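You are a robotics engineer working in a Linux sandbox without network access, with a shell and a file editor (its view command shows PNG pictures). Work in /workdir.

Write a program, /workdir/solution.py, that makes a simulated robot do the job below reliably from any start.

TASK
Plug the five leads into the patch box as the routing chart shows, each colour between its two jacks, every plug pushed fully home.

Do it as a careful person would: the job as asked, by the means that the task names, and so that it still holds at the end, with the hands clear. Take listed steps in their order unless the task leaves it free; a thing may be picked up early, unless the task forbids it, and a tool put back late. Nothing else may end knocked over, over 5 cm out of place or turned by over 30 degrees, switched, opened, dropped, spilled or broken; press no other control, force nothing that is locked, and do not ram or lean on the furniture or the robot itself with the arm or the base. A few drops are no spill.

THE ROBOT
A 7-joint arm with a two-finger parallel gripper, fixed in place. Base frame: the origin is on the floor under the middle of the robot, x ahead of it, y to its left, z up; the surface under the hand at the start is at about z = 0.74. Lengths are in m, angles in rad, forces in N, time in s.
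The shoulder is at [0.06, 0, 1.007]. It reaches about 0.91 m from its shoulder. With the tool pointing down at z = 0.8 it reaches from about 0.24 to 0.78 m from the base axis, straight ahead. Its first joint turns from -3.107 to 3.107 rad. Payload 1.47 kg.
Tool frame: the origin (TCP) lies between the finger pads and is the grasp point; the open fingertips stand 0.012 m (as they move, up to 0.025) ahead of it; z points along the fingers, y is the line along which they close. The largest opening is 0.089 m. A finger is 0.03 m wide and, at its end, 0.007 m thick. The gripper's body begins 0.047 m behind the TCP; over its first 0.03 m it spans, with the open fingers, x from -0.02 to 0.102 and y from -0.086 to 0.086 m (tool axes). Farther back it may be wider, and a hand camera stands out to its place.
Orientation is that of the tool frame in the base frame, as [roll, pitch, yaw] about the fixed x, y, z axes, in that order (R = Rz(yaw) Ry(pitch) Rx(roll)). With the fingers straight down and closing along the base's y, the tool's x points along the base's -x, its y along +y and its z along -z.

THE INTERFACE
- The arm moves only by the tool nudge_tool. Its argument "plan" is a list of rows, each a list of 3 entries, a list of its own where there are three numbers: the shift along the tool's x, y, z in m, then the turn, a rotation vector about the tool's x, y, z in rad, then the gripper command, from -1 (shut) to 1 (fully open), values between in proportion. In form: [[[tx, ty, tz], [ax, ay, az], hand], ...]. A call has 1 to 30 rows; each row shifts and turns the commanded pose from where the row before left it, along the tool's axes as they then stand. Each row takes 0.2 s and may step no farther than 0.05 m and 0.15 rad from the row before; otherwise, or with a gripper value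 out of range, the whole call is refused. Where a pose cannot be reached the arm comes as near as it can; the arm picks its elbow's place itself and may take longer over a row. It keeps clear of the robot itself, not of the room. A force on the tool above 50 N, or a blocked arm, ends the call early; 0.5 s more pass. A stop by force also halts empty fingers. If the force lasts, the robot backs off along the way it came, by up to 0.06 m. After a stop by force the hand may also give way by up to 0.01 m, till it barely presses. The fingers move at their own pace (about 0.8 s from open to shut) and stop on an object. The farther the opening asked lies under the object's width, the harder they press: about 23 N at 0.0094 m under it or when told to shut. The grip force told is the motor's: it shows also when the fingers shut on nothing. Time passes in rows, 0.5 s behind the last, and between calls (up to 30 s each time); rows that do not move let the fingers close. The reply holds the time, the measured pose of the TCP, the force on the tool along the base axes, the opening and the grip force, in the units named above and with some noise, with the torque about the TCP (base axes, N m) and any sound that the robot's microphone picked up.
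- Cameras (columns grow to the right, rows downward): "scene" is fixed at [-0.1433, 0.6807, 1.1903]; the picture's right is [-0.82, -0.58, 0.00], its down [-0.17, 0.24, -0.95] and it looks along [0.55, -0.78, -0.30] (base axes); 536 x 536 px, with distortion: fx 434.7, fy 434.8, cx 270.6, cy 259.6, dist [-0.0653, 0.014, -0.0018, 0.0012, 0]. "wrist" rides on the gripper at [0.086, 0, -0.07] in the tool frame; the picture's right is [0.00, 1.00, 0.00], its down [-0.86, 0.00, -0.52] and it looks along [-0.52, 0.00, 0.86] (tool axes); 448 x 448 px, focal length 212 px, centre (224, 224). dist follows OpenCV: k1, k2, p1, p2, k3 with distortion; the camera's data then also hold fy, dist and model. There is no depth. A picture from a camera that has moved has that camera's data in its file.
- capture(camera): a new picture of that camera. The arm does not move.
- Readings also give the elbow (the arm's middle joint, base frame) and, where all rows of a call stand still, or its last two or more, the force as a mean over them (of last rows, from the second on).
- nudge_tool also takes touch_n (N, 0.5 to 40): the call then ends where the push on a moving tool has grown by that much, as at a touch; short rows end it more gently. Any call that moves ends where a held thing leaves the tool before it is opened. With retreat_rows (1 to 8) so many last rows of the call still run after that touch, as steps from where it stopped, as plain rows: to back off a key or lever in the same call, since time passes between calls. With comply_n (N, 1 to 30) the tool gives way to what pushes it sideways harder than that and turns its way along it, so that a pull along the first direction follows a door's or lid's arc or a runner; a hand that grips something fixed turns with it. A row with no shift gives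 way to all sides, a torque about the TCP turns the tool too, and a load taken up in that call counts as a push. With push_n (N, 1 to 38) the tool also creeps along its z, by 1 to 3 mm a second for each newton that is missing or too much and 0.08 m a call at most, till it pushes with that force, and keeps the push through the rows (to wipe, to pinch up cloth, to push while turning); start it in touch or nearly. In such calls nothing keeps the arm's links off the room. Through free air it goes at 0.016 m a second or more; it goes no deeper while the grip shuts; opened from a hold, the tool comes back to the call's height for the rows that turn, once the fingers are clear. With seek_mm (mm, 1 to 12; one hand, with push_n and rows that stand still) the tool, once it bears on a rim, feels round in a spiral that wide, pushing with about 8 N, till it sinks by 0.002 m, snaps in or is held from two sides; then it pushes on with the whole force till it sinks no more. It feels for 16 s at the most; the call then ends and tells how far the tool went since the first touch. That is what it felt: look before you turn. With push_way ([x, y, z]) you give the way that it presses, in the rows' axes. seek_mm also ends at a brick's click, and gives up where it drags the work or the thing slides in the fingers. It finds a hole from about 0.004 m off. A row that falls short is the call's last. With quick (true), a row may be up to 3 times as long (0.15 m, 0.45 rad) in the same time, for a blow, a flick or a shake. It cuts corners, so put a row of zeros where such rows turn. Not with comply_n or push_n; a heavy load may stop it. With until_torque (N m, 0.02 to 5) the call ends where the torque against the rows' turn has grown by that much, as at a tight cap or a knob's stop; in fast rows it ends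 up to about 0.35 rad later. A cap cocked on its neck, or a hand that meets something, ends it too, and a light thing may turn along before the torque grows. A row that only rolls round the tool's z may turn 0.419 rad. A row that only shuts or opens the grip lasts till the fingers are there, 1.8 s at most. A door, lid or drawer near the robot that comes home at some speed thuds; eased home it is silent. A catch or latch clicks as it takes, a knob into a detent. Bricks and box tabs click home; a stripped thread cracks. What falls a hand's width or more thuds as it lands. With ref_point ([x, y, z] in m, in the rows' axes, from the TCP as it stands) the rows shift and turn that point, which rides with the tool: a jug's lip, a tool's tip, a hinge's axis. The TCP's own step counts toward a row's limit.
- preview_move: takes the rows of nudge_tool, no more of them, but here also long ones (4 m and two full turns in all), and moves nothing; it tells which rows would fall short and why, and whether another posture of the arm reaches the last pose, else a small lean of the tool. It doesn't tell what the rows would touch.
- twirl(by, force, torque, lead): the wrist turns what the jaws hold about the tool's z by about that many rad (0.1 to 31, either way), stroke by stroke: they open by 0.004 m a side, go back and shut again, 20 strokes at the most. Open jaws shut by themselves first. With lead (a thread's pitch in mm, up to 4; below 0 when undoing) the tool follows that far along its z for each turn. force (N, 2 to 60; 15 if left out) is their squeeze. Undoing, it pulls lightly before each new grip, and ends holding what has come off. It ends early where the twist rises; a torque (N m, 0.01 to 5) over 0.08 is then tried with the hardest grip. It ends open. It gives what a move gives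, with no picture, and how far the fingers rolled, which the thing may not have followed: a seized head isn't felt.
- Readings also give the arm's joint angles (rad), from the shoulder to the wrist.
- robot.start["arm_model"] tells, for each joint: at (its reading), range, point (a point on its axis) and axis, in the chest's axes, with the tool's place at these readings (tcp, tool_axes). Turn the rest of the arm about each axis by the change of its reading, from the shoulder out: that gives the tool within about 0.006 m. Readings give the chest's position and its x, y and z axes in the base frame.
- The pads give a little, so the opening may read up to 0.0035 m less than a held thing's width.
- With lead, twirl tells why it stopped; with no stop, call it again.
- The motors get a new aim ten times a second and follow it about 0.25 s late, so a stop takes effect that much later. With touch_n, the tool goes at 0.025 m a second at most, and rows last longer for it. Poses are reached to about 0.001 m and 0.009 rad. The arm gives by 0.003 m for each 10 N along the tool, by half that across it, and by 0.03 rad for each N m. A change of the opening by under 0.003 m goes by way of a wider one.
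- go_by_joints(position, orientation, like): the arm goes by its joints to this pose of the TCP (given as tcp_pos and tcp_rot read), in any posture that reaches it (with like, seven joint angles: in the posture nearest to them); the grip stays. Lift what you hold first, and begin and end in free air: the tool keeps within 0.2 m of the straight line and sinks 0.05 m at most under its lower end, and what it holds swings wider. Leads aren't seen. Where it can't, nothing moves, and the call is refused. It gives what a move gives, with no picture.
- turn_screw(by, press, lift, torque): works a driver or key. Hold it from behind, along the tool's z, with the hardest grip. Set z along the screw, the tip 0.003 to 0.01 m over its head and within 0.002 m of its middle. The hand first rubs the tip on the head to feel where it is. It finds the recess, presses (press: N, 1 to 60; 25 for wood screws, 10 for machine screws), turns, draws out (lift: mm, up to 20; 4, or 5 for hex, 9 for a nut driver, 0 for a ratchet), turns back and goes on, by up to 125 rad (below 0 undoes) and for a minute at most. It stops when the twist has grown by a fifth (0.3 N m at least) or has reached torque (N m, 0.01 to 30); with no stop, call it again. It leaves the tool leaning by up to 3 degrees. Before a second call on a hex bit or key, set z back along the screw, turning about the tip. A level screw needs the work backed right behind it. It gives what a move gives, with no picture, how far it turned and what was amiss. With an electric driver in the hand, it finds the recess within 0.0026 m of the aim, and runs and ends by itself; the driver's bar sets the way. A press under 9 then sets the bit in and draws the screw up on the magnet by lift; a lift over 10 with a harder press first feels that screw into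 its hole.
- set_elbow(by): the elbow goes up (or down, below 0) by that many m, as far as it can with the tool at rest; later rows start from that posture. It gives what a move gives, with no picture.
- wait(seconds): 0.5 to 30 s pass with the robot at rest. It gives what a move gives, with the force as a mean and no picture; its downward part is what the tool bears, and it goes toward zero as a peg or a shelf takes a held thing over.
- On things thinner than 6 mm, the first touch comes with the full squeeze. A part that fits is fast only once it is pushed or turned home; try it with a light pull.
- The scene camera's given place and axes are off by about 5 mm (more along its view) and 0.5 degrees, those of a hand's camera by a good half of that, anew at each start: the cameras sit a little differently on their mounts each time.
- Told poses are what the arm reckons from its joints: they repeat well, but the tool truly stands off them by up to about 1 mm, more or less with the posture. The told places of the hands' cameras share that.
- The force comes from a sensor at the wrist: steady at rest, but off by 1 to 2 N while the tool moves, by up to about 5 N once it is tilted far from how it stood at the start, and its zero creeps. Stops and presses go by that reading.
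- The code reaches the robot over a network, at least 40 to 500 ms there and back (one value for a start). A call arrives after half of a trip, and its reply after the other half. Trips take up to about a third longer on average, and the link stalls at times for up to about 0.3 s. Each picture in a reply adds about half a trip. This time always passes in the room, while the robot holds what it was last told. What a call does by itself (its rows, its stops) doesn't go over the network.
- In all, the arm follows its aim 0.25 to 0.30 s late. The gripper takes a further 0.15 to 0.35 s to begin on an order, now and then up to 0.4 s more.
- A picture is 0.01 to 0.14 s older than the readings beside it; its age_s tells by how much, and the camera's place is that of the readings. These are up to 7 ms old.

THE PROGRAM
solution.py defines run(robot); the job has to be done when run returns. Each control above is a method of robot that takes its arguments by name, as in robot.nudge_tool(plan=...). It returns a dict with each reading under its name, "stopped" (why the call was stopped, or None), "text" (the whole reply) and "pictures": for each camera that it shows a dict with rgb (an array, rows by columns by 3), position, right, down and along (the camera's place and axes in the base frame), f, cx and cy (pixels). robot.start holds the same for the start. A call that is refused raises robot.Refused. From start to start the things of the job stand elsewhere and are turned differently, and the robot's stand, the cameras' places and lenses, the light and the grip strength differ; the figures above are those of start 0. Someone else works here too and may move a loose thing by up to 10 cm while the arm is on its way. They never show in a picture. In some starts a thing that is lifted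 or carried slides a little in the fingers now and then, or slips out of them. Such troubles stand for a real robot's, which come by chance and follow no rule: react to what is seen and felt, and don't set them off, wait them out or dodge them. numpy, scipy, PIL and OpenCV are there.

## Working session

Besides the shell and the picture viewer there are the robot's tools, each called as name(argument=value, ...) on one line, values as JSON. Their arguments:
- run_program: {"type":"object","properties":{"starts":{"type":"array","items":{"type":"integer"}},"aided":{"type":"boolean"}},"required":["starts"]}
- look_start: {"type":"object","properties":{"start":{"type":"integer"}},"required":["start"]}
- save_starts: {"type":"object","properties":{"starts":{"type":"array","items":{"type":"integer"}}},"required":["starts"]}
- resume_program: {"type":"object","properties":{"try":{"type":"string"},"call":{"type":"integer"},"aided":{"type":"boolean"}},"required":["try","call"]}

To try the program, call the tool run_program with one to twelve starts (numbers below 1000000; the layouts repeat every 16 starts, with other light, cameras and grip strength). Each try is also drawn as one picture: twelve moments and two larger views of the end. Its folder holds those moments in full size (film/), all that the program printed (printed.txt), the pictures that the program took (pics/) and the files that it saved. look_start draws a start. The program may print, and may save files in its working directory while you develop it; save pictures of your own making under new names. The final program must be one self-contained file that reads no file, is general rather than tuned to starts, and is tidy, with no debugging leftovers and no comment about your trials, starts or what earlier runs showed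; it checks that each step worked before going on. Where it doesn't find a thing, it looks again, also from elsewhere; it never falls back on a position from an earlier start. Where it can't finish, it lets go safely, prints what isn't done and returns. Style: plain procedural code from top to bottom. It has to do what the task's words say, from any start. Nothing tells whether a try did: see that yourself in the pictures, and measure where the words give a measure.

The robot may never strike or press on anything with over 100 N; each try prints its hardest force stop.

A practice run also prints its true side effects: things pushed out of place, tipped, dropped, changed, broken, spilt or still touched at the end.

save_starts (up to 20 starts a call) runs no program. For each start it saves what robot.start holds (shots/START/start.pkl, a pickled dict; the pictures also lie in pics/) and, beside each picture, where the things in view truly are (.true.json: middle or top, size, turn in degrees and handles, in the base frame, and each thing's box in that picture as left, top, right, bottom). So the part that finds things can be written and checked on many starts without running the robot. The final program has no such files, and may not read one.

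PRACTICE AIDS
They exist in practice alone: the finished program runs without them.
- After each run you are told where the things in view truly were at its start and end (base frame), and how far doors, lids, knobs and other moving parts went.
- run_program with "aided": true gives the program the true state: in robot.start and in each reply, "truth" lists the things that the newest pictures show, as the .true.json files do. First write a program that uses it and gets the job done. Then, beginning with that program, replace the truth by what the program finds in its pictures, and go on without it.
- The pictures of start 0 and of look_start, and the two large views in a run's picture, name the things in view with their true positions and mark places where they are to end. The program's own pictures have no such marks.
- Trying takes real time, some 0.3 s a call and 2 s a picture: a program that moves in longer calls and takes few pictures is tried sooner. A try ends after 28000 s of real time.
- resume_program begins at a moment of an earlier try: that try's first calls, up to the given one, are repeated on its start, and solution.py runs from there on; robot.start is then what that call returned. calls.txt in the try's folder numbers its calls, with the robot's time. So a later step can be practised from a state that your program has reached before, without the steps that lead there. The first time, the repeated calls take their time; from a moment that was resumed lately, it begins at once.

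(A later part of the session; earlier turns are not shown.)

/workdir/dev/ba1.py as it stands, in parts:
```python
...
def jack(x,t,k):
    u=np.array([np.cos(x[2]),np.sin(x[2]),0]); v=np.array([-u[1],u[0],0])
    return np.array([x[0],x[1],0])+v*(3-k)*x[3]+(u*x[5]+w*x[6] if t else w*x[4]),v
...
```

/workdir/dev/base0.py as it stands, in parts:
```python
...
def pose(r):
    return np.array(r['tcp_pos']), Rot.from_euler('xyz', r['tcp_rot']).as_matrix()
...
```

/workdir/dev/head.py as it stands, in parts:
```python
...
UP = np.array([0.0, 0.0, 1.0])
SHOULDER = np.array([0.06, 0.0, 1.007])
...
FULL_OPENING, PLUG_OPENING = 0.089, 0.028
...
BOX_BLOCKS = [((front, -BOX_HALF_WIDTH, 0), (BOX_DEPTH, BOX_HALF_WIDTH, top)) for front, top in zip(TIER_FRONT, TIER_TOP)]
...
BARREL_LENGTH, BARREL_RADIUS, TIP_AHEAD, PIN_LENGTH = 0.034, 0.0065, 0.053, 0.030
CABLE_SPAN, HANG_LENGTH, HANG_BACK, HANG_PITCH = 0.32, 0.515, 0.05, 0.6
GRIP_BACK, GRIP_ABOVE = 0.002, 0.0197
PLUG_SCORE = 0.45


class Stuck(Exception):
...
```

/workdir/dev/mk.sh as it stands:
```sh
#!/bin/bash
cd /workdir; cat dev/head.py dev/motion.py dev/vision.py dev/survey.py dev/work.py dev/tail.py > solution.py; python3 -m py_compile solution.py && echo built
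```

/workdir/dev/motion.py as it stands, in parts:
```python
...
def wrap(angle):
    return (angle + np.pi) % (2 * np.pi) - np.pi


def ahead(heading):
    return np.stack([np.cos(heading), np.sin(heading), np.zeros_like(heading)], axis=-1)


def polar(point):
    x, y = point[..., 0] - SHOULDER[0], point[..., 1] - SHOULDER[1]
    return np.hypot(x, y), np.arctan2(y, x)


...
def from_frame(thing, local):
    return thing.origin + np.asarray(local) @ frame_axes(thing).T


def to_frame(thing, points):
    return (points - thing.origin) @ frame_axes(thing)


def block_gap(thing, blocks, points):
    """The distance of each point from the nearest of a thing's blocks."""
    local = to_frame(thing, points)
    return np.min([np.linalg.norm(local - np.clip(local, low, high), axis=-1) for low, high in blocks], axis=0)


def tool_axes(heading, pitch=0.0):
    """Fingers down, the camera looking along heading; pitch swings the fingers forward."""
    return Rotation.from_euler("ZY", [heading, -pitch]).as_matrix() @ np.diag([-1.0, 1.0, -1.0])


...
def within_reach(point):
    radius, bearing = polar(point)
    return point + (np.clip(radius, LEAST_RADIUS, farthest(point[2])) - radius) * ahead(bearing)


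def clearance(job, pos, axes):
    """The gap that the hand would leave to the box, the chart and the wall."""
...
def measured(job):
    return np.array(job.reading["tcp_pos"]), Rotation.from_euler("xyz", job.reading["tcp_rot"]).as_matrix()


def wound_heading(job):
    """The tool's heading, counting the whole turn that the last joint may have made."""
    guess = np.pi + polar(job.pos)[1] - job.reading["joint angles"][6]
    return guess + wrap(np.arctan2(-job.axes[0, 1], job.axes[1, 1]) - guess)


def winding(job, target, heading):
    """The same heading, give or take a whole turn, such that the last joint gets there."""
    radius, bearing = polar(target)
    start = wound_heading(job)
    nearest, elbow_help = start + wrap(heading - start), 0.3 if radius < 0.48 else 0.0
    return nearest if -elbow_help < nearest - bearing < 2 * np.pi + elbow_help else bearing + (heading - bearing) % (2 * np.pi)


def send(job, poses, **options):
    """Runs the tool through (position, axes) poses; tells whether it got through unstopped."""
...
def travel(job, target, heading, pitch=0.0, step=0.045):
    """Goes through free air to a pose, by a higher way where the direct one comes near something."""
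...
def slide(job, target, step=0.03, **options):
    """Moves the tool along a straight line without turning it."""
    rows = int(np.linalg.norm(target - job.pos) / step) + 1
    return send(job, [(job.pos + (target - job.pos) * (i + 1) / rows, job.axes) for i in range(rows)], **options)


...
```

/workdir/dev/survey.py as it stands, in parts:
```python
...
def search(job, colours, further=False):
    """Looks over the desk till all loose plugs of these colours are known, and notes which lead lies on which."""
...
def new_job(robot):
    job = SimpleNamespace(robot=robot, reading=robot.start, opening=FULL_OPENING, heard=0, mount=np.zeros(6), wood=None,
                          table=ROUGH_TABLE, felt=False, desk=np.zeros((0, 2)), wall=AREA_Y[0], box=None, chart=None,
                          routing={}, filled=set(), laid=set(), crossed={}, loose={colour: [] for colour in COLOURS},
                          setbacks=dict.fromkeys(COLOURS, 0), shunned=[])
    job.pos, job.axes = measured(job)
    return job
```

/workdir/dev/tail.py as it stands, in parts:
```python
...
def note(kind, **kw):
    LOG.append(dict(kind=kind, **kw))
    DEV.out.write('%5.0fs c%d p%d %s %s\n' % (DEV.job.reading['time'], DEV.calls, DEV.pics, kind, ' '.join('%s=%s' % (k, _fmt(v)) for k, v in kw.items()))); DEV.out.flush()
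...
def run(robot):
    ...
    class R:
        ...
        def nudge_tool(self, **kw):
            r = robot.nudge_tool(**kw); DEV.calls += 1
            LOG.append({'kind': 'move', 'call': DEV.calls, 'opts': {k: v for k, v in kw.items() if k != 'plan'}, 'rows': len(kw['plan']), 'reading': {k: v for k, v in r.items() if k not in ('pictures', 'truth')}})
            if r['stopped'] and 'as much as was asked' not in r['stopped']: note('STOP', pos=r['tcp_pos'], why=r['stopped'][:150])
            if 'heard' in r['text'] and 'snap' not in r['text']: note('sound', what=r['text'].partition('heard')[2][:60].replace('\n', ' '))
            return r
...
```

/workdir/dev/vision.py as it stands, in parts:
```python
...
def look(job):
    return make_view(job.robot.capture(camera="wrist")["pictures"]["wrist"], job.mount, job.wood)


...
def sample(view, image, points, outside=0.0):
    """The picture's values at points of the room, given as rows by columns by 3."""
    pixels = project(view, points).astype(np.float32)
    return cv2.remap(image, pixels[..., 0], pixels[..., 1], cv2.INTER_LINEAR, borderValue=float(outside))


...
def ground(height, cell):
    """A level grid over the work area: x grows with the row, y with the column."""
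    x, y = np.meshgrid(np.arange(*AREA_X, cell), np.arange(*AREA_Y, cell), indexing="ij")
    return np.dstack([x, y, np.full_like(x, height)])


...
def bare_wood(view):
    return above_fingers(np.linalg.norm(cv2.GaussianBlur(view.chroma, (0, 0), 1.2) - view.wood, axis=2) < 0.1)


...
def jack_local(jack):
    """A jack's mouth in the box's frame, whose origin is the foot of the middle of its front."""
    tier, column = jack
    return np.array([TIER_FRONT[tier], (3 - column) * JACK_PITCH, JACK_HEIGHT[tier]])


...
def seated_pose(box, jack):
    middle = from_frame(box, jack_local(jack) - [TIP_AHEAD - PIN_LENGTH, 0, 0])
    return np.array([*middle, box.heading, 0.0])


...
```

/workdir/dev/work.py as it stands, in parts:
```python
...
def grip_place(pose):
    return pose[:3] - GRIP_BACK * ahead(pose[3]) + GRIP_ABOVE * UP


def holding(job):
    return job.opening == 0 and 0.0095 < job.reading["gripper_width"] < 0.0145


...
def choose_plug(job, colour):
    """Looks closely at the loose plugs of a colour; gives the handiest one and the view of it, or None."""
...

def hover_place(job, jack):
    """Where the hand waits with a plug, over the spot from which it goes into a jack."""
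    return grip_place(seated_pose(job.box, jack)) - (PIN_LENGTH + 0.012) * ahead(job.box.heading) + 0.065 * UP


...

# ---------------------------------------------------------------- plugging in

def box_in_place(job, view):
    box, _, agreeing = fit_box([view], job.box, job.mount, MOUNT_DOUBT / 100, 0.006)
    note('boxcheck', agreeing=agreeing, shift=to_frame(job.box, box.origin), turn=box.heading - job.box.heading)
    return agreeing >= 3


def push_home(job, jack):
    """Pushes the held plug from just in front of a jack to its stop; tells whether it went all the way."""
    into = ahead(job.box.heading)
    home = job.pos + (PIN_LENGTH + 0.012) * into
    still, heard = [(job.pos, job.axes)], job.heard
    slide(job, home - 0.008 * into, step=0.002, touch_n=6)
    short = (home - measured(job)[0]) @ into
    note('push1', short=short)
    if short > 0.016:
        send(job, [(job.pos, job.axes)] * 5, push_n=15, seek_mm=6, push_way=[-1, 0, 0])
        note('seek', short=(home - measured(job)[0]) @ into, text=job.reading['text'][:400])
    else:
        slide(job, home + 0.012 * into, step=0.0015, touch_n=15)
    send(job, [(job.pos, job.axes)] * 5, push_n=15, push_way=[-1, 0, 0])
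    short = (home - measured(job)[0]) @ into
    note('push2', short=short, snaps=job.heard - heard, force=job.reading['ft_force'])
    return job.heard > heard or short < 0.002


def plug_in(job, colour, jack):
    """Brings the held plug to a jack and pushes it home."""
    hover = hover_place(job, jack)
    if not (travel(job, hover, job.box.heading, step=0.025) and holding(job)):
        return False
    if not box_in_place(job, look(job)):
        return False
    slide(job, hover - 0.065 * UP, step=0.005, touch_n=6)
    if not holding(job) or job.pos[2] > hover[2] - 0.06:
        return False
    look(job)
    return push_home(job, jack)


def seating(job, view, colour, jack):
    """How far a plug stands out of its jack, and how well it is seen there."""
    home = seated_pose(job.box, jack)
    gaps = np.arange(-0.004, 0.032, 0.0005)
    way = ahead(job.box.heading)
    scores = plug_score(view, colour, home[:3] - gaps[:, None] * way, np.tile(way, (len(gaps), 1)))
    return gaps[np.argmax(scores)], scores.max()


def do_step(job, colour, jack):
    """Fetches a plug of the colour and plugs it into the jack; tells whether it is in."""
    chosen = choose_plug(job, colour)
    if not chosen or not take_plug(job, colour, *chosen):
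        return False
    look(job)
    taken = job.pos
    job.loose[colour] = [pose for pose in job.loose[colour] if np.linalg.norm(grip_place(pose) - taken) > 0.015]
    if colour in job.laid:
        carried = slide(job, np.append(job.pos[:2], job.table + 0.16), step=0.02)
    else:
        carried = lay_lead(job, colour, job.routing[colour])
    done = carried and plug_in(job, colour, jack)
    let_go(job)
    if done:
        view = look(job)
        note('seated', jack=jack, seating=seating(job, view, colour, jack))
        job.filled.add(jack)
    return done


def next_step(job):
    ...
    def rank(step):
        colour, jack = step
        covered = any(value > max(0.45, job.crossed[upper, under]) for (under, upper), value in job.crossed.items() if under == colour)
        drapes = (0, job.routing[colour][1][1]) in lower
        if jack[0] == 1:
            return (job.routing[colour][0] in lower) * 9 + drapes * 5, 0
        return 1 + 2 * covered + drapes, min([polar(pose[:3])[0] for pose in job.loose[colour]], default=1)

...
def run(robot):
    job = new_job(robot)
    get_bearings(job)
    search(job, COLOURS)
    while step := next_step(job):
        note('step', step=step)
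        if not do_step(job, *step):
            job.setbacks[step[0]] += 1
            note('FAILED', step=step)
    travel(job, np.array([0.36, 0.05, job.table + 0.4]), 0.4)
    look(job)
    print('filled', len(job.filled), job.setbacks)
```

```bash
cd /workdir; cat dev/head.py dev/motion.py dev/vision.py dev/survey.py > solution.py; cat >> solution.py <<'E'

def run(robot):
    job = new_job(robot)
    def rep(tag, r=None):
        r = r or job.reading; job.reading = r
        print(tag, r['time'], r['tcp_pos'], r['tcp_rot'], r['joint angles'], [l[:150] for l in r['text'].split('\n')[12:] if 'chest' not in l])
    travel(job, np.array([0.40, -0.05, 1.25]), 0.5); rep('a')
    slide(job, job.pos + [0.2, 0, 0]); rep('far')
    send(job, [(job.pos, job.axes)] * 2); rep('still')
    slide(job, job.pos - [0.2, 0, 0]); rep('back')
    job.pos, job.axes = measured(job)
    travel(job, np.array([0.40, 0.0, 1.19]), 0.3); rep('b')
    send(job, [(job.pos, tool_axes(0.3 - 0.14 * i)) for i in range(1, 12)]); rep('turn')
    send(job, [(job.pos, tool_axes(0.3 - 0.14 * i)) for i in range(10, -1, -1)]); rep('turnback')
    rot = Rotation.from_matrix(tool_axes(0.5)).as_euler('xyz').tolist()
    for like in ([-3.0, 0.4, 2.9, 1.8, 0, 1.6, 2.6], [0, -0.3, 0, 1.8, 0, 1.6, 2.6], [-1.9, 1.4, 1.95, 2.0, -1.2, 1.6, 2.9], [0, -0.3, 0, 1.8, 0, 1.6, 2.6]):
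        try: rep('gbj', robot.go_by_joints(position=[0.40, 0.0, 1.19], orientation=rot, like=like))
        except robot.Refused as e: print('refused', e)
    job.pos, job.axes = measured(job)
    travel(job, np.array([0.40, 0.0, 1.19]), -0.6); rep('wound')
    try: rep('gbj', robot.go_by_joints(position=[0.40, 0.0, 1.19], orientation=rot, like=[0, -0.3, 0, 1.8, 0, 1.6, 2.6]))
    except robot.Refused as e: print('refused', e)
E
```

```text
(no output)
```

run_program(starts=[225])

```text
start 225: the program ran to its end; ended at 60 s after 15 calls; force stops 0; side effects: none; picture: runs/010_start225/film.png
truly, at the start (base frame, m): blue lead middle [0.592, -0.313, 0.742]; blue plug middle [0.572, -0.171, 0.746], turned -10.0 degrees; blue plug middle [0.612, -0.171, 0.746], turned -5.0 degrees; orange lead middle [0.312, -0.335, 0.742]; orange plug middle [0.328, -0.193, 0.746], turned 170.0 degrees; orange plug middle [0.366, -0.203, 0.746], turned -166.0 degrees; green lead middle [0.693, -0.29, 0.742]; green plug middle [0.69, -0.147, 0.746], turned -14.0 degrees; green plug middle [0.73, -0.152, 0.746], turned -178.0 degrees; red lead middle [0.395, -0.335, 0.742]; red plug middle [0.417, -0.194, 0.746], turned -23.0 degrees; red plug middle [0.455, -0.205, 0.746], turned -171.0 degrees; yellow lead middle [0.525, -0.3, 0.742]; yellow plug middle [0.502, -0.159, 0.746], turned -174.0 degrees; yellow plug middle [0.542, -0.158, 0.746], turned -143.0 degrees; patch box middle [0.588, 0.154, 0.792], turned -83.0 degrees
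truly, at the end (base frame, m): blue lead middle [0.592, -0.313, 0.742]; blue plug middle [0.572, -0.171, 0.746], turned -10.0 degrees; blue plug middle [0.612, -0.171, 0.746], turned -5.0 degrees; orange lead middle [0.312, -0.335, 0.742]; orange plug middle [0.328, -0.193, 0.746], turned 170.0 degrees; orange plug middle [0.366, -0.203, 0.746], turned -166.0 degrees; green lead middle [0.693, -0.29, 0.742]; green plug middle [0.69, -0.147, 0.746], turned -14.0 degrees; green plug middle [0.73, -0.152, 0.746], turned -178.0 degrees; red lead middle [0.395, -0.335, 0.742]; red plug middle [0.417, -0.194, 0.746], turned -23.0 degrees; red plug middle [0.455, -0.205, 0.746], turned -171.0 degrees; yellow lead middle [0.525, -0.3, 0.742]; yellow plug middle [0.502, -0.159, 0.746], turned -174.0 degrees; yellow plug middle [0.542, -0.158, 0.746], turned -143.0 degrees
a 10.6 [0.4003, -0.0503, 1.2507] [-3.138, 0.003, -2.642] [-0.063, -0.267, -0.061, 1.475, -0.017, 1.927, 2.513] []
far 12.9 [0.5598, -0.0503, 1.2496] [-3.14, 0.0, -2.641] [-0.08, 0.555, -0.073, 0.37, 0.047, 2.217, 2.527] []
still 14.3 [0.5592, -0.0503, 1.2499] [-3.142, 0.0, -2.641] [-0.08, 0.553, -0.073, 0.372, 0.047, 2.217, 2.527] []
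back 16.9 [0.359, -0.0506, 1.2498] [-3.14, 0.001, -2.641] [-0.044, -0.393, -0.079, 1.585, -0.033, 1.946, 2.513] []
b 18.9 [0.4001, 0.0006, 1.19] [-3.136, -0.002, -2.843] [-0.059, -0.377, 0.045, 1.765, 0.01, 1.754, 2.827] []
turn 22.9 [0.3991, 0.0002, 1.1901] [-3.14, -0.002, 1.922] [-2.426, -1.37, 0.401, 1.574, 1.08, 2.695, 3.058] []
turnback 26.9 [0.3995, 0.0006, 1.1904] [3.141, -0.002, -2.827] [-2.08, -1.196, 0.62, 1.632, 0.918, 2.395, 1.768] []
gbj 30.7 [0.4003, 0.0001, 1.1902] [-3.14, -0.002, -2.643] [-2.819, 0.387, 2.915, 1.763, -0.089, 1.759, 2.738] []
gbj 35.0 [0.4003, 0.0, 1.1897] [-3.141, -0.003, -2.639] [-0.075, -0.375, 0.056, 1.763, 0.017, 1.754, 2.618] []
gbj 38.9 [0.4003, -0.0004, 1.1901] [-3.141, -0.003, -2.646] [-2.021, 0.576, 2.449, 1.742, -0.368, 1.848, 3.053] []
gbj 43.1 [0.3999, 0.0002, 1.1895] [-3.14, 0.002, -2.639] [-0.077, -0.379, 0.056, 1.77, 0.019, 1.749, 2.616] []
wound 53.0 [0.4002, -0.0002, 1.1898] [-3.14, -0.003, 2.542] [0.953, -0.513, -0.618, 1.751, -0.295, 1.813, -2.215] []
gbj 59.6 [0.3998, 0.0001, 1.1896] [-3.136, -0.002, -2.641] [-0.099, -0.38, 0.073, 1.768, 0.023, 1.751, 2.615] []
```

```bash
cd /workdir; python3 - <<'E'
s=open('dev/motion.py').read()
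i=s.index("def winding(")
s=s[:i]+'''def winding(job, target, heading, elbow_help):
    """The same heading, give or take a whole turn, such that the last joint gets there with so much help."""
    bearing, start = polar(target)[1], wound_heading(job)
    nearest = start + wrap(heading - start)
    return nearest if abs(nearest - bearing - np.pi) < np.pi + elbow_help else bearing + (heading - bearing) % (2 * np.pi)


def send(job, poses, **options):
    """Runs the tool through (position, axes) poses; tells whether it got through them all."""
    hand = float(np.clip(2 * job.opening / FULL_OPENING - 1, -1, 1))
    for first in range(0, len(poses), 30):
        plan = []
        for pos, axes in poses[first:first + 30]:
            turn = Rotation.from_matrix(job.axes.T @ axes).as_rotvec()
            plan.append([(job.axes.T @ (pos - job.pos)).tolist(), turn.tolist(), hand])
            job.pos, job.axes = pos, axes
        job.reading = job.robot.nudge_tool(plan=plan, **options)
        job.heard += "snap" in job.reading["text"].partition("heard")[2]
        if job.reading["stopped"] or "out of reach" in job.reading["text"]:
            job.pos, job.axes = measured(job)
            return False
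    return True


def slide(job, target, step=0.03, **options):
    """Moves the tool along a straight line without turning it; a touch leaves its aim on that line."""
    start, axes, way = job.pos, job.axes, target - job.pos
    rows = int(np.linalg.norm(way) / step) + 1
    arrived = send(job, [(start + way * (i + 1) / rows, axes) for i in range(rows)], **options)
    if "on the row's line" in (job.reading["stopped"] or ""):
        job.pos, job.axes = start + way * ((job.pos - start) @ way) / (way @ way), axes
    return arrived


def set_opening(job, opening):
    job.opening = opening
    send(job, [(job.pos, job.axes)])


def off_aim(job):
    """How far the tool is from its aim, in multiples of what the arm usually misses it by."""
    pos, axes = measured(job)
    return max(np.linalg.norm(pos - job.pos) / 0.0014, Rotation.from_matrix(axes.T @ job.axes).magnitude() / 0.014)


def arc(start, target, headings, pitch, step):
    """Poses that swing round the robot's base from a (position, axes) pose, easing in and out."""
    (r0, a0), (r1, a1) = polar(start[0]), polar(target)
    leans = [Rotation.from_matrix(axes @ tool_axes(heading).T).as_rotvec()
             for axes, heading in zip((start[1], tool_axes(headings[1], pitch)), headings)]
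    length = np.linalg.norm([r1 - r0, max(r0, r1) * (a1 - a0), target[2] - start[0][2]])
    rows = int(max(length / step, (abs(headings[1] - headings[0]) + np.linalg.norm(leans[1] - leans[0])) / 0.14)) + 1
    speeds = np.r_[0.5, np.ones(rows - 1), 0.5, 0.1]
    poses = []
    for t in np.cumsum(speeds) / speeds.sum():
        pos = SHOULDER + (r0 + t * (r1 - r0)) * ahead(a0 + t * (a1 - a0))
        pos[2] = start[0][2] + t * (target[2] - start[0][2])
        lean = Rotation.from_rotvec(leans[0] + t * (leans[1] - leans[0])).as_matrix()
        poses.append((pos, lean @ tool_axes(headings[0] + t * (headings[1] - headings[0]))))
    return poses


def free_way(job, target, headings, pitch, step):
    """Poses to a target, by a higher way where the direct one comes near something; None if there is none."""
    (first, last), start = headings, (job.pos, job.axes)
    margin = min(0.02, clearance(job, *start) - 0.002, clearance(job, target, tool_axes(last, pitch)) - 0.002)
    ways = [arc(start, target, headings, pitch, step)]
    for height in job.table + np.array([0.17, 0.24, 0.34]):
        over_start, over_end = (within_reach(np.append(end[:2], max(end[2], height))) for end in (job.pos, target))
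        rise = arc(start, over_start, (first, first), 0.0, step)
        cross = arc(rise[-1], over_end, headings, 0.0, step)
        ways.append(rise + cross + arc(cross[-1], target, (last, last), pitch, step))
    return next((poses for poses in ways if all(clearance(job, *pose) > margin for pose in poses)), None)


def travel(job, target, heading, pitch=0.0, step=0.045, elbow_help=0.15):
    """Goes through free air to a pose and makes up for a miss; tells whether the tool stands there."""
    for _ in range(3):
        if off_aim(job) > 1:
            job.pos, job.axes = measured(job)
        poses = free_way(job, target, (wound_heading(job), winding(job, target, heading, elbow_help)), pitch, step)
        if not poses:
            return False
        arrived = send(job, poses)
        if job.reading["stopped"] or arrived and off_aim(job) <= 1:
            return arrived
    return np.linalg.norm(measured(job)[0] - target) < 0.004


def unwind(job):
    """Brings a swung or wound-up arm back to its plain posture, high above the desk."""
    joints, bearing = job.reading["joint angles"], polar(job.pos)[1]
    if max(abs(joints[0] - bearing), abs(joints[2])) < 1.2:
        return
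    place = np.array([0.38, max(job.wall + 0.42, 0.0), job.table + 0.45])
    rise = within_reach(np.append(job.pos[:2], place[2]))
    heading, bearing = wound_heading(job), polar(place)[1]
    travel(job, rise, polar(rise)[1] + np.clip(heading - polar(job.pos)[1], 0.5, 2 * np.pi - 0.5))
    if job.pos[2] > place[2] - 0.1:
        try:
            job.reading = job.robot.go_by_joints(position=place.tolist(), like=[bearing, -0.4, 0, 1.8, 0, 1.75, 2.4],
                                                 orientation=Rotation.from_matrix(tool_axes(bearing + 0.7)).as_euler("xyz").tolist())
        except job.robot.Refused:
            return
        job.pos, job.axes = measured(job)
'''
open('dev/motion.py','w').write(s)

s=open('dev/work.py').read()
a=s.index("def hover_place"); b=s.index("# ---------------------------------------------------------------- plugging in")
s=s[:a]+'''def entry_place(job, jack):
    """Where the hand holds a plug just in front of a jack."""
    return grip_place(seated_pose(job.box, jack)) - (PIN_LENGTH + ENTRY_GAP) * ahead(job.box.heading)


def hang_heading(job, point, jack):
    """A heading near the radial one, on that side of the last joint's stop from which the jack is reached."""
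    side = 1 if wrap(job.box.heading - polar(entry_place(job, jack))[1]) > 0.1 else -1
    return polar(point)[1] + 0.4 * side


def map_room(job):
    """Looks down on the desk and notes how much bare wood there is round each spot."""
    place = within_reach(from_frame(job.box, [0.0, -0.04, 0.42]))
    travel(job, place, polar(place)[1] + 0.3)
    view, grid = look(job), ground(job.table, ROOM_CELL)
    bare = (sample(view, bare_wood(view), grid) > 0.7) & (block_gap(job.box, BOX_BLOCKS, grid) > 0)
    job.room = cv2.distanceTransform(bare.astype(np.uint8), cv2.DIST_L2, 5) * ROOM_CELL


def resting_spot(job, colour):
    """A free spot for a plug, within its cable's span from the lead's lower jack, and its heading there."""
    lower, upper = job.routing[colour]
    grid = ground(job.table, ROOM_CELL)
    room = np.min([job.room] + [np.linalg.norm(grid - pose[:3], axis=2) - 0.04 for pose in job.loose[colour]], axis=0)
    away = grid - from_frame(job.box, jack_local(lower) * [1, 1, 0] - [0.07, 0, 0])
    span, heading = np.linalg.norm(away, axis=2), np.arctan2(away[..., 1], away[..., 0])
    radius, bearing = polar(grid)
    winding_up = (heading - bearing) % (2 * np.pi) + bearing + wrap(job.box.heading - heading) - polar(entry_place(job, upper))[1]
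    twisted = np.abs(winding_up - np.pi) > np.pi + CARRY_HELP
    worth = np.minimum(room, 0.07) + 0.1 * np.minimum(room, 0.12) - 0.02 * twisted - 0.02 * np.abs(bearing - polar(job.pos)[1])
    worth -= np.maximum(np.maximum(span - CABLE_SPAN, 0.2 - span), 0) + np.maximum(np.maximum(radius - 0.5, 0.25 - radius), 0)
    best = np.unravel_index(np.argmax(worth), worth.shape)
    note('spot', spot=grid[best], local=to_frame(job.box, grid[best])[:2], room=room[best], span=span[best], twisted=twisted[best], heading=heading[best])
    return grid[best], heading[best]


def lay_lead(job, colour):
    """Lifts the lead by the held plug till it hangs free, and lays the other plug down on the way to the lower jack."""
    job.loose[colour], job.crossed = [], {pair: value for pair, value in job.crossed.items() if colour not in pair}
    spot, heading = resting_spot(job, colour)
    radius, bearing = polar(np.maximum(job.pos, [job.desk[:, 0].min() + 0.19, job.wall + 0.25, 0]))
    top = SHOULDER * [1, 1, 0] + np.clip(radius, 0.38, 0.54) * ahead(bearing) + (job.table + HANG_LENGTH + 0.06) * UP
    tip = spot + 0.045 * ahead(heading)
    over = tip + HANG_BACK * ahead(hang_heading(job, tip, job.routing[colour][0])) + HANG_LENGTH * UP
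    slide(job, within_reach(job.pos + 0.1 * UP), step=0.02)
    for place, step in ((top, 0.03), (over + 0.06 * UP, 0.025), (over, 0.012), (over - 0.1 * (ahead(heading) + UP), 0.018)):
        if not holding(job):
            return False
        travel(job, place, hang_heading(job, place, job.routing[colour][0]), HANG_PITCH, step)
    job.loose[colour] = [np.array([*(spot + BARREL_RADIUS * UP), heading, 0.0])]
    job.laid.add(colour)
    return True


'''+s[b:]
a=s.index("def push_home"); b=s.index("def seating")
s=s[:a]+'''def push_home(job, jack):
    """Pushes the held plug from just in front of a jack to its stop; tells whether it went all the way."""
    into = ahead(job.box.heading)
    home, heard = job.pos + (PIN_LENGTH + ENTRY_GAP) * into, job.heard
    slide(job, home - 0.008 * into, step=0.002, touch_n=6)
    short = (home - measured(job)[0]) @ into
    note('push1', short=short)
    if short > 0.016:
        send(job, [(job.pos, job.axes)] * 5, push_n=15, seek_mm=6, push_way=[-1, 0, 0])
        note('seek', short=(home - measured(job)[0]) @ into)
    for force in (15, 21):
        if job.heard > heard or not holding(job):
            break
        slide(job, job.pos + ((home - job.pos) @ into + 0.015) * into, step=0.0015, touch_n=force)
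        short = (home - measured(job)[0]) @ into
        note('push2', short=short, snaps=job.heard - heard, force=job.reading['ft_force'])
    return job.heard > heard or short < 0.002


def plug_in(job, colour, jack):
    """Brings the held plug to a jack and pushes it home."""
    entry = entry_place(job, jack)
    hover = np.append(entry[:2], job.table + CARRY_HEIGHT)
    if not (any(holding(job) and travel(job, hover, job.box.heading, 0.0, 0.025, help) for help in (CARRY_HELP, 0.0)) and holding(job)):
        return False
    if not box_in_place(job, look(job)):
        return False
    slide(job, entry + 0.012 * UP, step=0.005, touch_n=5)
    if not (holding(job) and job.pos[2] < entry[2] + 0.014 and travel(job, entry, job.box.heading, 0.0, 0.004, 1.0)):
        return False
    look(job)
    return push_home(job, jack)


'''+s[b:]
s=s.replace('''    chosen = choose_plug(job, colour)
    if not chosen or''','''    unwind(job)
    if colour not in job.laid:
        map_room(job)
    chosen = choose_plug(job, colour)
    if not chosen or''')
s=s.replace("lay_lead(job, colour, job.routing[colour])","lay_lead(job, colour)")
s=s.replace("job.table + 0.16), step=0.02)","job.table + CARRY_HEIGHT), step=0.02)")
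s=s.replace("job.crossed[upper, under])","job.crossed.get((upper, under), 0))")
s=s.replace("            note('FAILED', step=step)\n","            note('FAILED', step=step)\n            break\n")
open('dev/work.py','w').write(s)
s=open('dev/head.py').read()
s=s.replace("PLUG_SCORE = 0.45\n","PLUG_SCORE = 0.45\nENTRY_GAP, CARRY_HEIGHT, CARRY_HELP, ROOM_CELL = 0.012, 0.155, 0.6, 0.005\n")
open('dev/head.py','w').write(s)
s=open('dev/survey.py').read()
s=s.replace("shunned=[])","shunned=[], room=None)")
open('dev/survey.py','w').write(s)
s=open('dev/tail.py').read()
s=s.replace("            if 'heard' in r","            if 'out of reach' in r['text']: note('SHORT', pos=r['tcp_pos'], why=r['text'].partition('as the arm can')[2][:130].replace('\\n', ' '))\n            if 'heard' in r")
open('dev/tail.py','w').write(s)
E
dev/mk.sh
```

```text
built
```

run_program(starts=[226,232,224,229], aided=true)

```text
start 226: the program ran to its end; ended at 460 s after 235 calls; force stops 1, the hardest at 50 N; side effects: none; picture: runs/011_start226/film.png
truly, at the start (base frame, m): blue lead middle [0.545, -0.397, 0.742]; blue plug middle [0.524, -0.258, 0.746], turned -1.0 degrees; blue plug middle [0.564, -0.256, 0.746], turned 0.0 degrees; orange lead middle [0.311, -0.297, 0.742]; orange plug middle [0.296, -0.155, 0.746], turned -177.0 degrees; orange plug middle [0.336, -0.156, 0.746], turned -147.0 degrees; green lead middle [0.672, -0.374, 0.742]; green plug middle [0.681, -0.231, 0.746], turned -19.0 degrees; green plug middle [0.72, -0.239, 0.746], turned 177.0 degrees; red lead middle [0.396, -0.373, 0.742]; red plug middle [0.374, -0.231, 0.746], turned -5.0 degrees; red plug middle [0.414, -0.23, 0.746], turned -153.0 degrees; yellow lead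 middle [0.483, -0.395, 0.742]; yellow plug middle [0.45, -0.255, 0.746], turned -166.0 degrees; yellow plug middle [0.49, -0.251, 0.746], turned -118.0 degrees
truly, at the end (base frame, m): blue lead middle [0.313, 0.041, 0.761]; blue plug middle [0.421, 0.074, 0.766], turned 99.0 degrees; blue plug middle [0.361, 0.178, 0.768], turned 130.0 degrees; orange lead middle [0.326, 0.123, 0.776]; orange plug middle [0.409, 0.17, 0.766], turned 105.0 degrees; orange plug middle [0.495, 0.132, 0.818], turned -82.0 degrees; green lead middle [0.672, -0.374, 0.742]; green plug middle [0.681, -0.231, 0.746], turned -19.0 degrees; green plug middle [0.72, -0.239, 0.746], turned 177.0 degrees; red lead middle [0.335, 0.045, 0.777]; red plug middle [0.414, 0.122, 0.766], turned 98.0 degrees; red plug middle [0.507, 0.037, 0.818], turned -83.0 degrees; yellow lead middle [0.365, -0.139, 0.767]; yellow plug middle [0.44, -0.068, 0.766], turned 100.0 degrees; yellow plug middle [0.525, -0.106, 0.818], turned -128.0 degrees; patch box middle [0.538, 0.041, 0.792], turned -83.0 degrees
filled 7 {'red': 0, 'orange': 0, 'yellow': 0, 'green': 0, 'blue': 1}

start 232: the program ran to its end; ended at 564 s after 262 calls; force stops 0; side effects: pb yellow lead is still touched; picture: runs/011_start232/film.png
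truly, at the start (base frame, m): blue lead middle [0.496, -0.472, 0.742]; blue plug middle [0.472, -0.33, 0.746], turned -7.0 degrees; blue plug middle [0.512, -0.329, 0.746], turned -4.0 degrees; orange lead middle [0.221, -0.48, 0.742]; orange plug middle [0.216, -0.337, 0.746], turned 179.0 degrees; orange plug middle [0.255, -0.341, 0.746], turned -151.0 degrees; green lead middle [0.621, -0.435, 0.742]; green plug middle [0.643, -0.293, 0.746], turned -24.0 degrees; green plug middle [0.682, -0.305, 0.746], turned 172.0 degrees; red lead middle [0.34, -0.498, 0.742]; red plug middle [0.317, -0.356, 0.746], turned -5.0 degrees; red plug middle [0.357, -0.358, 0.746], turned -174.0 degrees; yellow lead middle [0.418, -0.463, 0.742]; yellow plug middle [0.398, -0.321, 0.746], turned -175.0 degrees; yellow plug middle [0.438, -0.321, 0.746], turned -80.0 degrees; patch box middle [0.434, -0.059, 0.792], turned -113.0 degrees
truly, at the end (base frame, m): blue lead middle [0.312, 0.138, 0.774]; blue plug middle [0.35, 0.029, 0.766], turned -108.0 degrees; blue plug middle [0.462, 0.086, 0.818], turned 68.0 degrees; orange lead middle [0.311, 0.06, 0.767]; orange plug middle [0.388, 0.117, 0.766], turned 68.0 degrees; orange plug middle [0.443, 0.041, 0.818], turned -129.0 degrees; green lead middle [0.276, -0.163, 0.78]; green plug middle [0.253, 0.015, 0.751], turned 138.0 degrees; green plug middle [0.284, -0.365, 0.747], turned 2.0 degrees; red lead middle [0.261, 0.032, 0.761]; red plug middle [0.369, 0.073, 0.766], turned 79.0 degrees; red plug middle [0.405, -0.047, 0.818], turned -117.0 degrees; yellow lead middle [0.2, -0.12, 0.771]; yellow plug middle [0.294, -0.104, 0.766], turned -119.0 degrees; yellow plug middle [0.348, -0.179, 0.818], turned -113.0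 degrees; patch box middle [0.434, -0.059, 0.792], turned -113.0 degrees
filled 8 {'red': 0, 'orange': 0, 'yellow': 0, 'green': 1, 'blue': 0}

start 224: the program ran to its end; ended at 569 s after 297 calls; force stops 0; side effects: none; picture: runs/011_start224/film.png
truly, at the start (base frame, m): blue lead middle [0.479, -0.317, 0.742]; blue plug middle [0.47, -0.171, 0.746], turned -6.0 degrees; blue plug middle [0.509, -0.18, 0.746], turned 174.0 degrees; orange lead middle [0.301, -0.177, 0.743]; orange plug middle [0.278, -0.046, 0.746], turned -158.0 degrees; orange plug middle [0.316, -0.033, 0.746], turned -148.0 degrees; green lead middle [0.586, -0.33, 0.745]; green plug middle [0.588, -0.188, 0.746], turned 177.0 degrees; green plug middle [0.633, -0.197, 0.746], turned 155.0 degrees; red lead middle [0.334, -0.296, 0.742]; red plug middle [0.322, -0.153, 0.747], turned -10.0 degrees; red plug middle [0.361, -0.155, 0.746], turned -157.0 degrees; yellow lead middle [0.41, -0.334, 0.742]; yellow plug middle [0.392, -0.192, 0.746], turned -169.0 degrees; yellow plug middle [0.432, -0.192, 0.746], turned -136.0 degrees
truly, at the end (base frame, m): blue lead middle [0.324, 0.217, 0.77]; blue plug middle [0.392, 0.129, 0.766], turned -89.0 degrees; blue plug middle [0.477, 0.22, 0.818], turned -94.0 degrees; orange lead middle [0.33, 0.158, 0.772]; orange plug middle [0.398, 0.225, 0.766], turned -100.0 degrees; orange plug middle [0.475, 0.172, 0.818], turned -93.0 degrees; green lead middle [0.341, 0.024, 0.778]; green plug middle [0.386, 0.033, 0.766], turned 78.0 degrees; green plug middle [0.472, 0.124, 0.818], turned 88.0 degrees; red lead middle [0.321, 0.149, 0.765]; red plug middle [0.469, 0.076, 0.818], turned 86.0 degrees; red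 plug middle [0.395, 0.177, 0.766], turned -126.0 degrees; yellow lead middle [0.332, -0.098, 0.774]; yellow plug middle [0.383, -0.015, 0.766], turned -97.0 degrees; yellow plug middle [0.46, -0.068, 0.818], turned -102.0 degrees; patch box middle [0.5, 0.074, 0.792], turned -93.0 degrees
filled 10 {'red': 0, 'orange': 0, 'yellow': 0, 'green': 0, 'blue': 0}

start 229: the program ran to its end; ended at 476 s after 236 calls; force stops 0; side effects: none; picture: runs/011_start229/film.png
truly, at the start (base frame, m): blue lead middle [0.531, -0.371, 0.742]; blue plug middle [0.519, -0.228, 0.746], turned -13.0 degrees; blue plug middle [0.559, -0.23, 0.746], turned -12.0 degrees; orange lead middle [0.301, -0.294, 0.742]; orange plug middle [0.275, -0.153, 0.746], turned -173.0 degrees; orange plug middle [0.315, -0.151, 0.746], turned -143.0 degrees; green lead middle [0.762, -0.339, 0.742]; green plug middle [0.709, -0.206, 0.746], turned 7.0 degrees; green plug middle [0.747, -0.197, 0.746], turned -157.0 degrees; red lead middle [0.369, -0.346, 0.742]; red plug middle [0.356, -0.203, 0.746], turned -10.0 degrees; red plug middle [0.396, -0.205, 0.746], turned -154.0 degrees; yellow lead middle [0.461, -0.405, 0.743]; yellow plug middle [0.441, -0.265, 0.746], turned 174.0 degrees; yellow plug middle [0.481, -0.271, 0.746], turned 178.0 degrees; patch box middle [0.488, 0.055, 0.792], turned -79.0 degrees
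truly, at the end (base frame, m): blue lead middle [0.312, 0.038, 0.763]; blue plug middle [0.366, 0.079, 0.766], turned -75.0 degrees; blue plug middle [0.384, 0.188, 0.797], turned -33.0 degrees; orange lead middle [0.285, 0.098, 0.763]; orange plug middle [0.351, 0.174, 0.766], turned 101.0 degrees; orange plug middle [0.439, 0.143, 0.818], turned -79.0 degrees; green lead middle [0.762, -0.339, 0.742]; green plug middle [0.709, -0.206, 0.746], turned 7.0 degrees; green plug middle [0.747, -0.197, 0.746], turned -157.0 degrees; red lead middle [0.33, 0.122, 0.765]; red plug middle [0.361, 0.127, 0.766], turned 103.0 degrees; red plug middle [0.458, 0.049, 0.818], turned 93.0 degrees; yellow lead middle [0.335, -0.143, 0.767]; yellow plug middle [0.398, -0.061, 0.766], turned 102.0 degrees; yellow plug middle [0.486, -0.093, 0.818], turned -117.0 degrees; patch box middle [0.488, 0.055, 0.792], turned -79.0 degrees
filled 7 {'red': 0, 'orange': 0, 'yellow': 0, 'green': 0, 'blue': 1}
```

```bash
cd /workdir; cat > dev/brief.py <<'E'
import sys,re,glob
for d in sorted(glob.glob('/workdir/runs/'+sys.argv[1]+'*')):
    print('==',d.split('/')[-1]); line=''
    for l in open(d+'/out.txt'):
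        l=l.rstrip(); m=re.match(r'\s*(\d+)s c(\d+) p(\d+) (\S+) (.*)',l)
        if not m: print(l[:200]); continue
        t,c,p,k,rest=m.groups()
        g=lambda n:(re.search(n+r'=(\[[^\]]*\]|\([^)]*\)|\S+)',rest) or [0,''])[1]
        mm=lambda n:'%.1f'%(1e3*float(g(n)))
        if k=='step': print(line); line='%ss c%s p%s %s'%(t,c,p,rest[6:-1].replace(' ',''))
        elif k=='take': line+=' take%.2f'%float(g('flat_score'))
        elif k=='spot': line+=' spot%s r%s%s'%(str([round(x,2) for x in eval(g('local'))]).replace(' ',''),g('room')[:5],' TW' if g('twisted')=='True' else '')
        elif k=='boxcheck': line+=' box%s'%g('agreeing')
        elif k in('push1','seek'): line+=' %s %s'%(k,mm('short'))
        elif k=='push2': line+=' p2 %s s%s'%(mm('short'),g('snaps'))
        elif k=='seated': s=eval(g('seating')); line+=' seat%.1f/%.2f'%(1e3*s[0],s[1])
        else: line+='\n      c%s p%s %s %s'%(c,p,k,rest[:170])
    print(line)
E
python3 dev/brief.py 011
```

```text
== 011_start224

30s c22 p9 yellow,(0,5) take0.91 spot[-0.11,0.1] r0.112 box10 push1 29.4
      c47 p15 STOP pos=(0.3707, -0.0152, 0.7873) why=stopped in row 5: it sank and bears again, or is held from two sides; the commanded pose is now the measured one seek -0.7 seat-0.5/0.87
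88s c51 p16 yellow,(1,6) take0.94 box4 push1 29.7
      c69 p21 STOP pos=(0.4371, -0.0669, 0.8391) why=stopped in row 5: it sank and bears again, or is held from two sides; the commanded pose is now the measured one seek 10.1 p2 -0.0 s1 seat-1.0/0.88
128s c74 p22 orange,(0,0) take0.91 spot[-0.1,0.34] r0.133 box8 push1 29.6
      c100 p28 STOP pos=(0.3793, 0.2247, 0.7871) why=stopped in row 5: it sank and bears again, or is held from two sides; the commanded pose is now the measured one seek 3.9 p2 1.1 s1 seat-0.5/0.93
190s c105 p29 red,(0,1) take0.94 spot[-0.01,0.28] r0.071 box7 push1 28.6
      c132 p35 STOP pos=(0.3786, 0.1766, 0.7873) why=stopped in row 5: it sank and bears again, or is held from two sides; the commanded pose is now the measured one seek 2.0 p2 -1.7 s1 seat-1.0/0.96
260s c137 p36 red,(1,3) take0.93 box7 push1 11.3 p2 -0.2 s1 seat-1.0/0.92
299s c159 p42 orange,(1,1) take0.94 box6 push1 11.4 p2 -0.2 s1 seat-0.5/0.85
348s c185 p48 blue,(0,2) take0.85 spot[-0.0,-0.26] r0.073 box6 push1 30.0
      c212 p54 STOP pos=(0.3754, 0.1287, 0.7875) why=stopped in row 5: it sank and bears again, or is held from two sides; the commanded pose is now the measured one seek 2.5 p2 -0.1 s1 seat-1.0/0.88
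414s c217 p55 blue,(1,0) take0.86 box3 push1 27.4
      c233 p60 STOP pos=(0.4458, 0.2209, 0.8411) why=stopped in row 5: it sank and bears again, or is held from two sides; the commanded pose is now the measured one seek 17.3 p2 13.6 s0 p2 -4.0 s1 seat-2.5/0.89
455s c239 p61 green,(0,4) take0.97 spot[0.08,-0.32] r0.121 box3 push1 27.9
      c267 p67 STOP pos=(0.3657, 0.0337, 0.7866) why=stopped in row 5: it sank and bears again, or is held from two sides; the commanded pose is now the measured one seek 6.9 p2 -1.7 s1 seat-2.0/0.83
522s c272 p68 green,(1,2) take0.95 box3 push1 9.8 p2 -3.3 s1 seat-2.5/0.91
== 011_start226

      c7 p2 STOP pos=(0.3104, -0.0009, 0.7644) why=stopped in row 17: the force on the tool passed its limit at 50 N (the readings are from after the stop); the commanded pose is now the 
31s c22 p9 red,(0,1) take0.93 spot[-0.06,-0.16] r0.058 box10 push1 28.6
      c45 p15 STOP pos=(0.3996, 0.1205, 0.7861) why=stopped in row 5: it sank and bears again, or is held from two sides; the commanded pose is now the measured one seek 1.3 seat0.0/0.92
86s c49 p16 red,(1,3) take0.93 box6 push1 14.7 p2 -1.9 s1 seat-1.0/0.92
119s c69 p22 orange,(0,0) take0.94 spot[-0.07,-0.08] r0.071 box6 push1 28.5
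      c98 p28 STOP pos=(0.3929, 0.1674, 0.7865) why=stopped in row 5: it sank and bears again, or is held from two sides; the commanded pose is now the measured one seek 2.1 p2 -0.2 s1 seat-0.5/0.92
188s c103 p29 orange,(1,1) take0.92 box5 push1 10.4 p2 -1.6 s1 seat0.0/0.91
238s c128 p35 yellow,(0,5) take0.92 spot[-0.11,-0.29] r0.076 box6 push1 26.5
      c156 p41 STOP pos=(0.4167, -0.0718, 0.7865) why=stopped in row 5: it sank and bears again, or is held from two sides; the commanded pose is now the measured one seek 8.7 p2 -1.7 s1 seat-0.5/0.86
301s c161 p42 yellow,(1,6) take0.90 box3 push1 11.0 p2 -0.7 s1 seat-0.5/0.87
342s c182 p48 blue,(0,2) take0.85 spot[-0.04,-0.27] r0.082 box5 push1 28.2
      c209 p54 STOP pos=(0.3984, 0.0711, 0.7863) why=stopped in row 5: it sank and bears again, or is held from two sides; the commanded pose is now the measured one seek 8.8 p2 -0.4 s1 seat-1.0/0.88
412s c214 p55 blue,(1,0) take0.86 box2
      c230 p59 sound what=: thud stops so far: 1, the hardest at 50 N
      c232 p59 FAILED step=(blue, (1, 0))
== 011_start229

42s c23 p9 red,(0,1) take0.95 spot[0.06,0.34] r0.120 box10 push1 10.2 p2 -1.7 s1 seat-1.5/0.95
113s c56 p16 red,(1,3) take0.94 box9 push1 14.6 p2 5.9 s0 p2 -2.5 s1 seat-1.0/0.93
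160s c79 p22 orange,(0,0) take0.91 spot[-0.09,-0.06] r0.076 box7 push1 25.2
      c103 p28 STOP pos=(0.3287, 0.1700, 0.7868) why=stopped in row 5: it sank and bears again, or is held from two sides; the commanded pose is now the measured one seek 7.1 p2 -2.2 s1 seat-2.5/0.93
219s c108 p29 orange,(1,1) take0.94 box5 push1 26.6
      c124 p34 STOP pos=(0.4210, 0.1398, 0.8394) why=stopped in row 5: it sank and bears again, or is held from two sides; the commanded pose is now the measured one seek 2.7 p2 -2.5 s1 seat-1.5/0.90
257s c129 p35 yellow,(0,5) take0.91 spot[-0.11,-0.29] r0.095 box6 push1 26.8
      c155 p41 STOP pos=(0.3815, -0.0634, 0.7872) why=stopped in row 5: it sank and bears again, or is held from two sides; the commanded pose is now the measured one seek 2.0 p2 -1.6 s1 seat-1.0/0.81
322s c160 p42 yellow,(1,6) take0.91 box4 push1 27.2
      c179 p47 STOP pos=(0.4646, -0.0967, 0.8400) why=stopped in row 5: it sank and bears again, or is held from two sides; the commanded pose is now the measured one seek 7.2 p2 -2.1 s1 seat-1.0/0.88
366s c184 p48 blue,(0,2) take0.86 spot[-0.0,-0.26] r0.070 box6 push1 15.1 p2 9.1 s0 p2 2.0 s0 seat1.5/0.95
437s c216 p55 blue,(1,0) take0.84 box2
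      c232 p59 FAILED step=(blue, (1, 0))
== 011_start232

35s c22 p9 red,(0,1) take0.96 spot[-0.03,-0.22] r0.050 box10 push1 26.8
      c47 p15 STOP pos=(0.3519, 0.0795, 0.7866) why=stopped in row 5: it sank and bears again, or is held from two sides; the commanded pose is now the measured one seek 3.3 p2 -2.4 s1 seat-1.0/0.93
99s c52 p16 red,(1,3) take0.96 box11 push1 10.6 p2 -1.4 s1 seat-1.5/0.93
136s c72 p22 orange,(0,0) take0.92 spot[-0.03,0.34] r0.120 box7 push1 29.1
      c99 p28 STOP pos=(0.3767, 0.1217, 0.7841) why=stopped in row 5: it sank and bears again, or is held from two sides; the commanded pose is now the measured one seek -2.8 seat-0.5/0.92
216s c103 p29 orange,(1,1) take0.95 box8 push1 10.1 p2 -2.2 s1 seat-1.0/0.82
269s c126 p35 yellow,(0,5) take0.91 spot[0.07,-0.3] r0.105 box6 push1 26.3
      c154 p41 STOP pos=(0.2743, -0.0952, 0.7866) why=stopped in row 5: it sank and bears again, or is held from two sides; the commanded pose is now the measured one seek 5.7 p2 -2.5 s1 seat-2.0/0.84
344s c159 p42 yellow,(1,6) take0.91 box6 push1 9.1 p2 -3.0 s1 seat-1.0/0.82
379s c179 p48 blue,(0,2) take0.87 spot[0.01,-0.26] r0.068 box6 push1 27.0
      c209 p54 STOP pos=(0.3335, 0.0357, 0.7865) why=stopped in row 5: it sank and bears again, or is held from two sides; the commanded pose is now the measured one seek 2.9 p2 -1.5 s1 seat-1.5/0.91
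456s c214 p55 blue,(1,0) take0.92 box3 push1 10.0 p2 -1.9 s1 seat-1.5/0.91
496s c234 p61 green,(0,4) take0.97 spot[0.09,-0.32] r0.119 box2
      c259 p66 FAILED step=(green, (0, 4))
```

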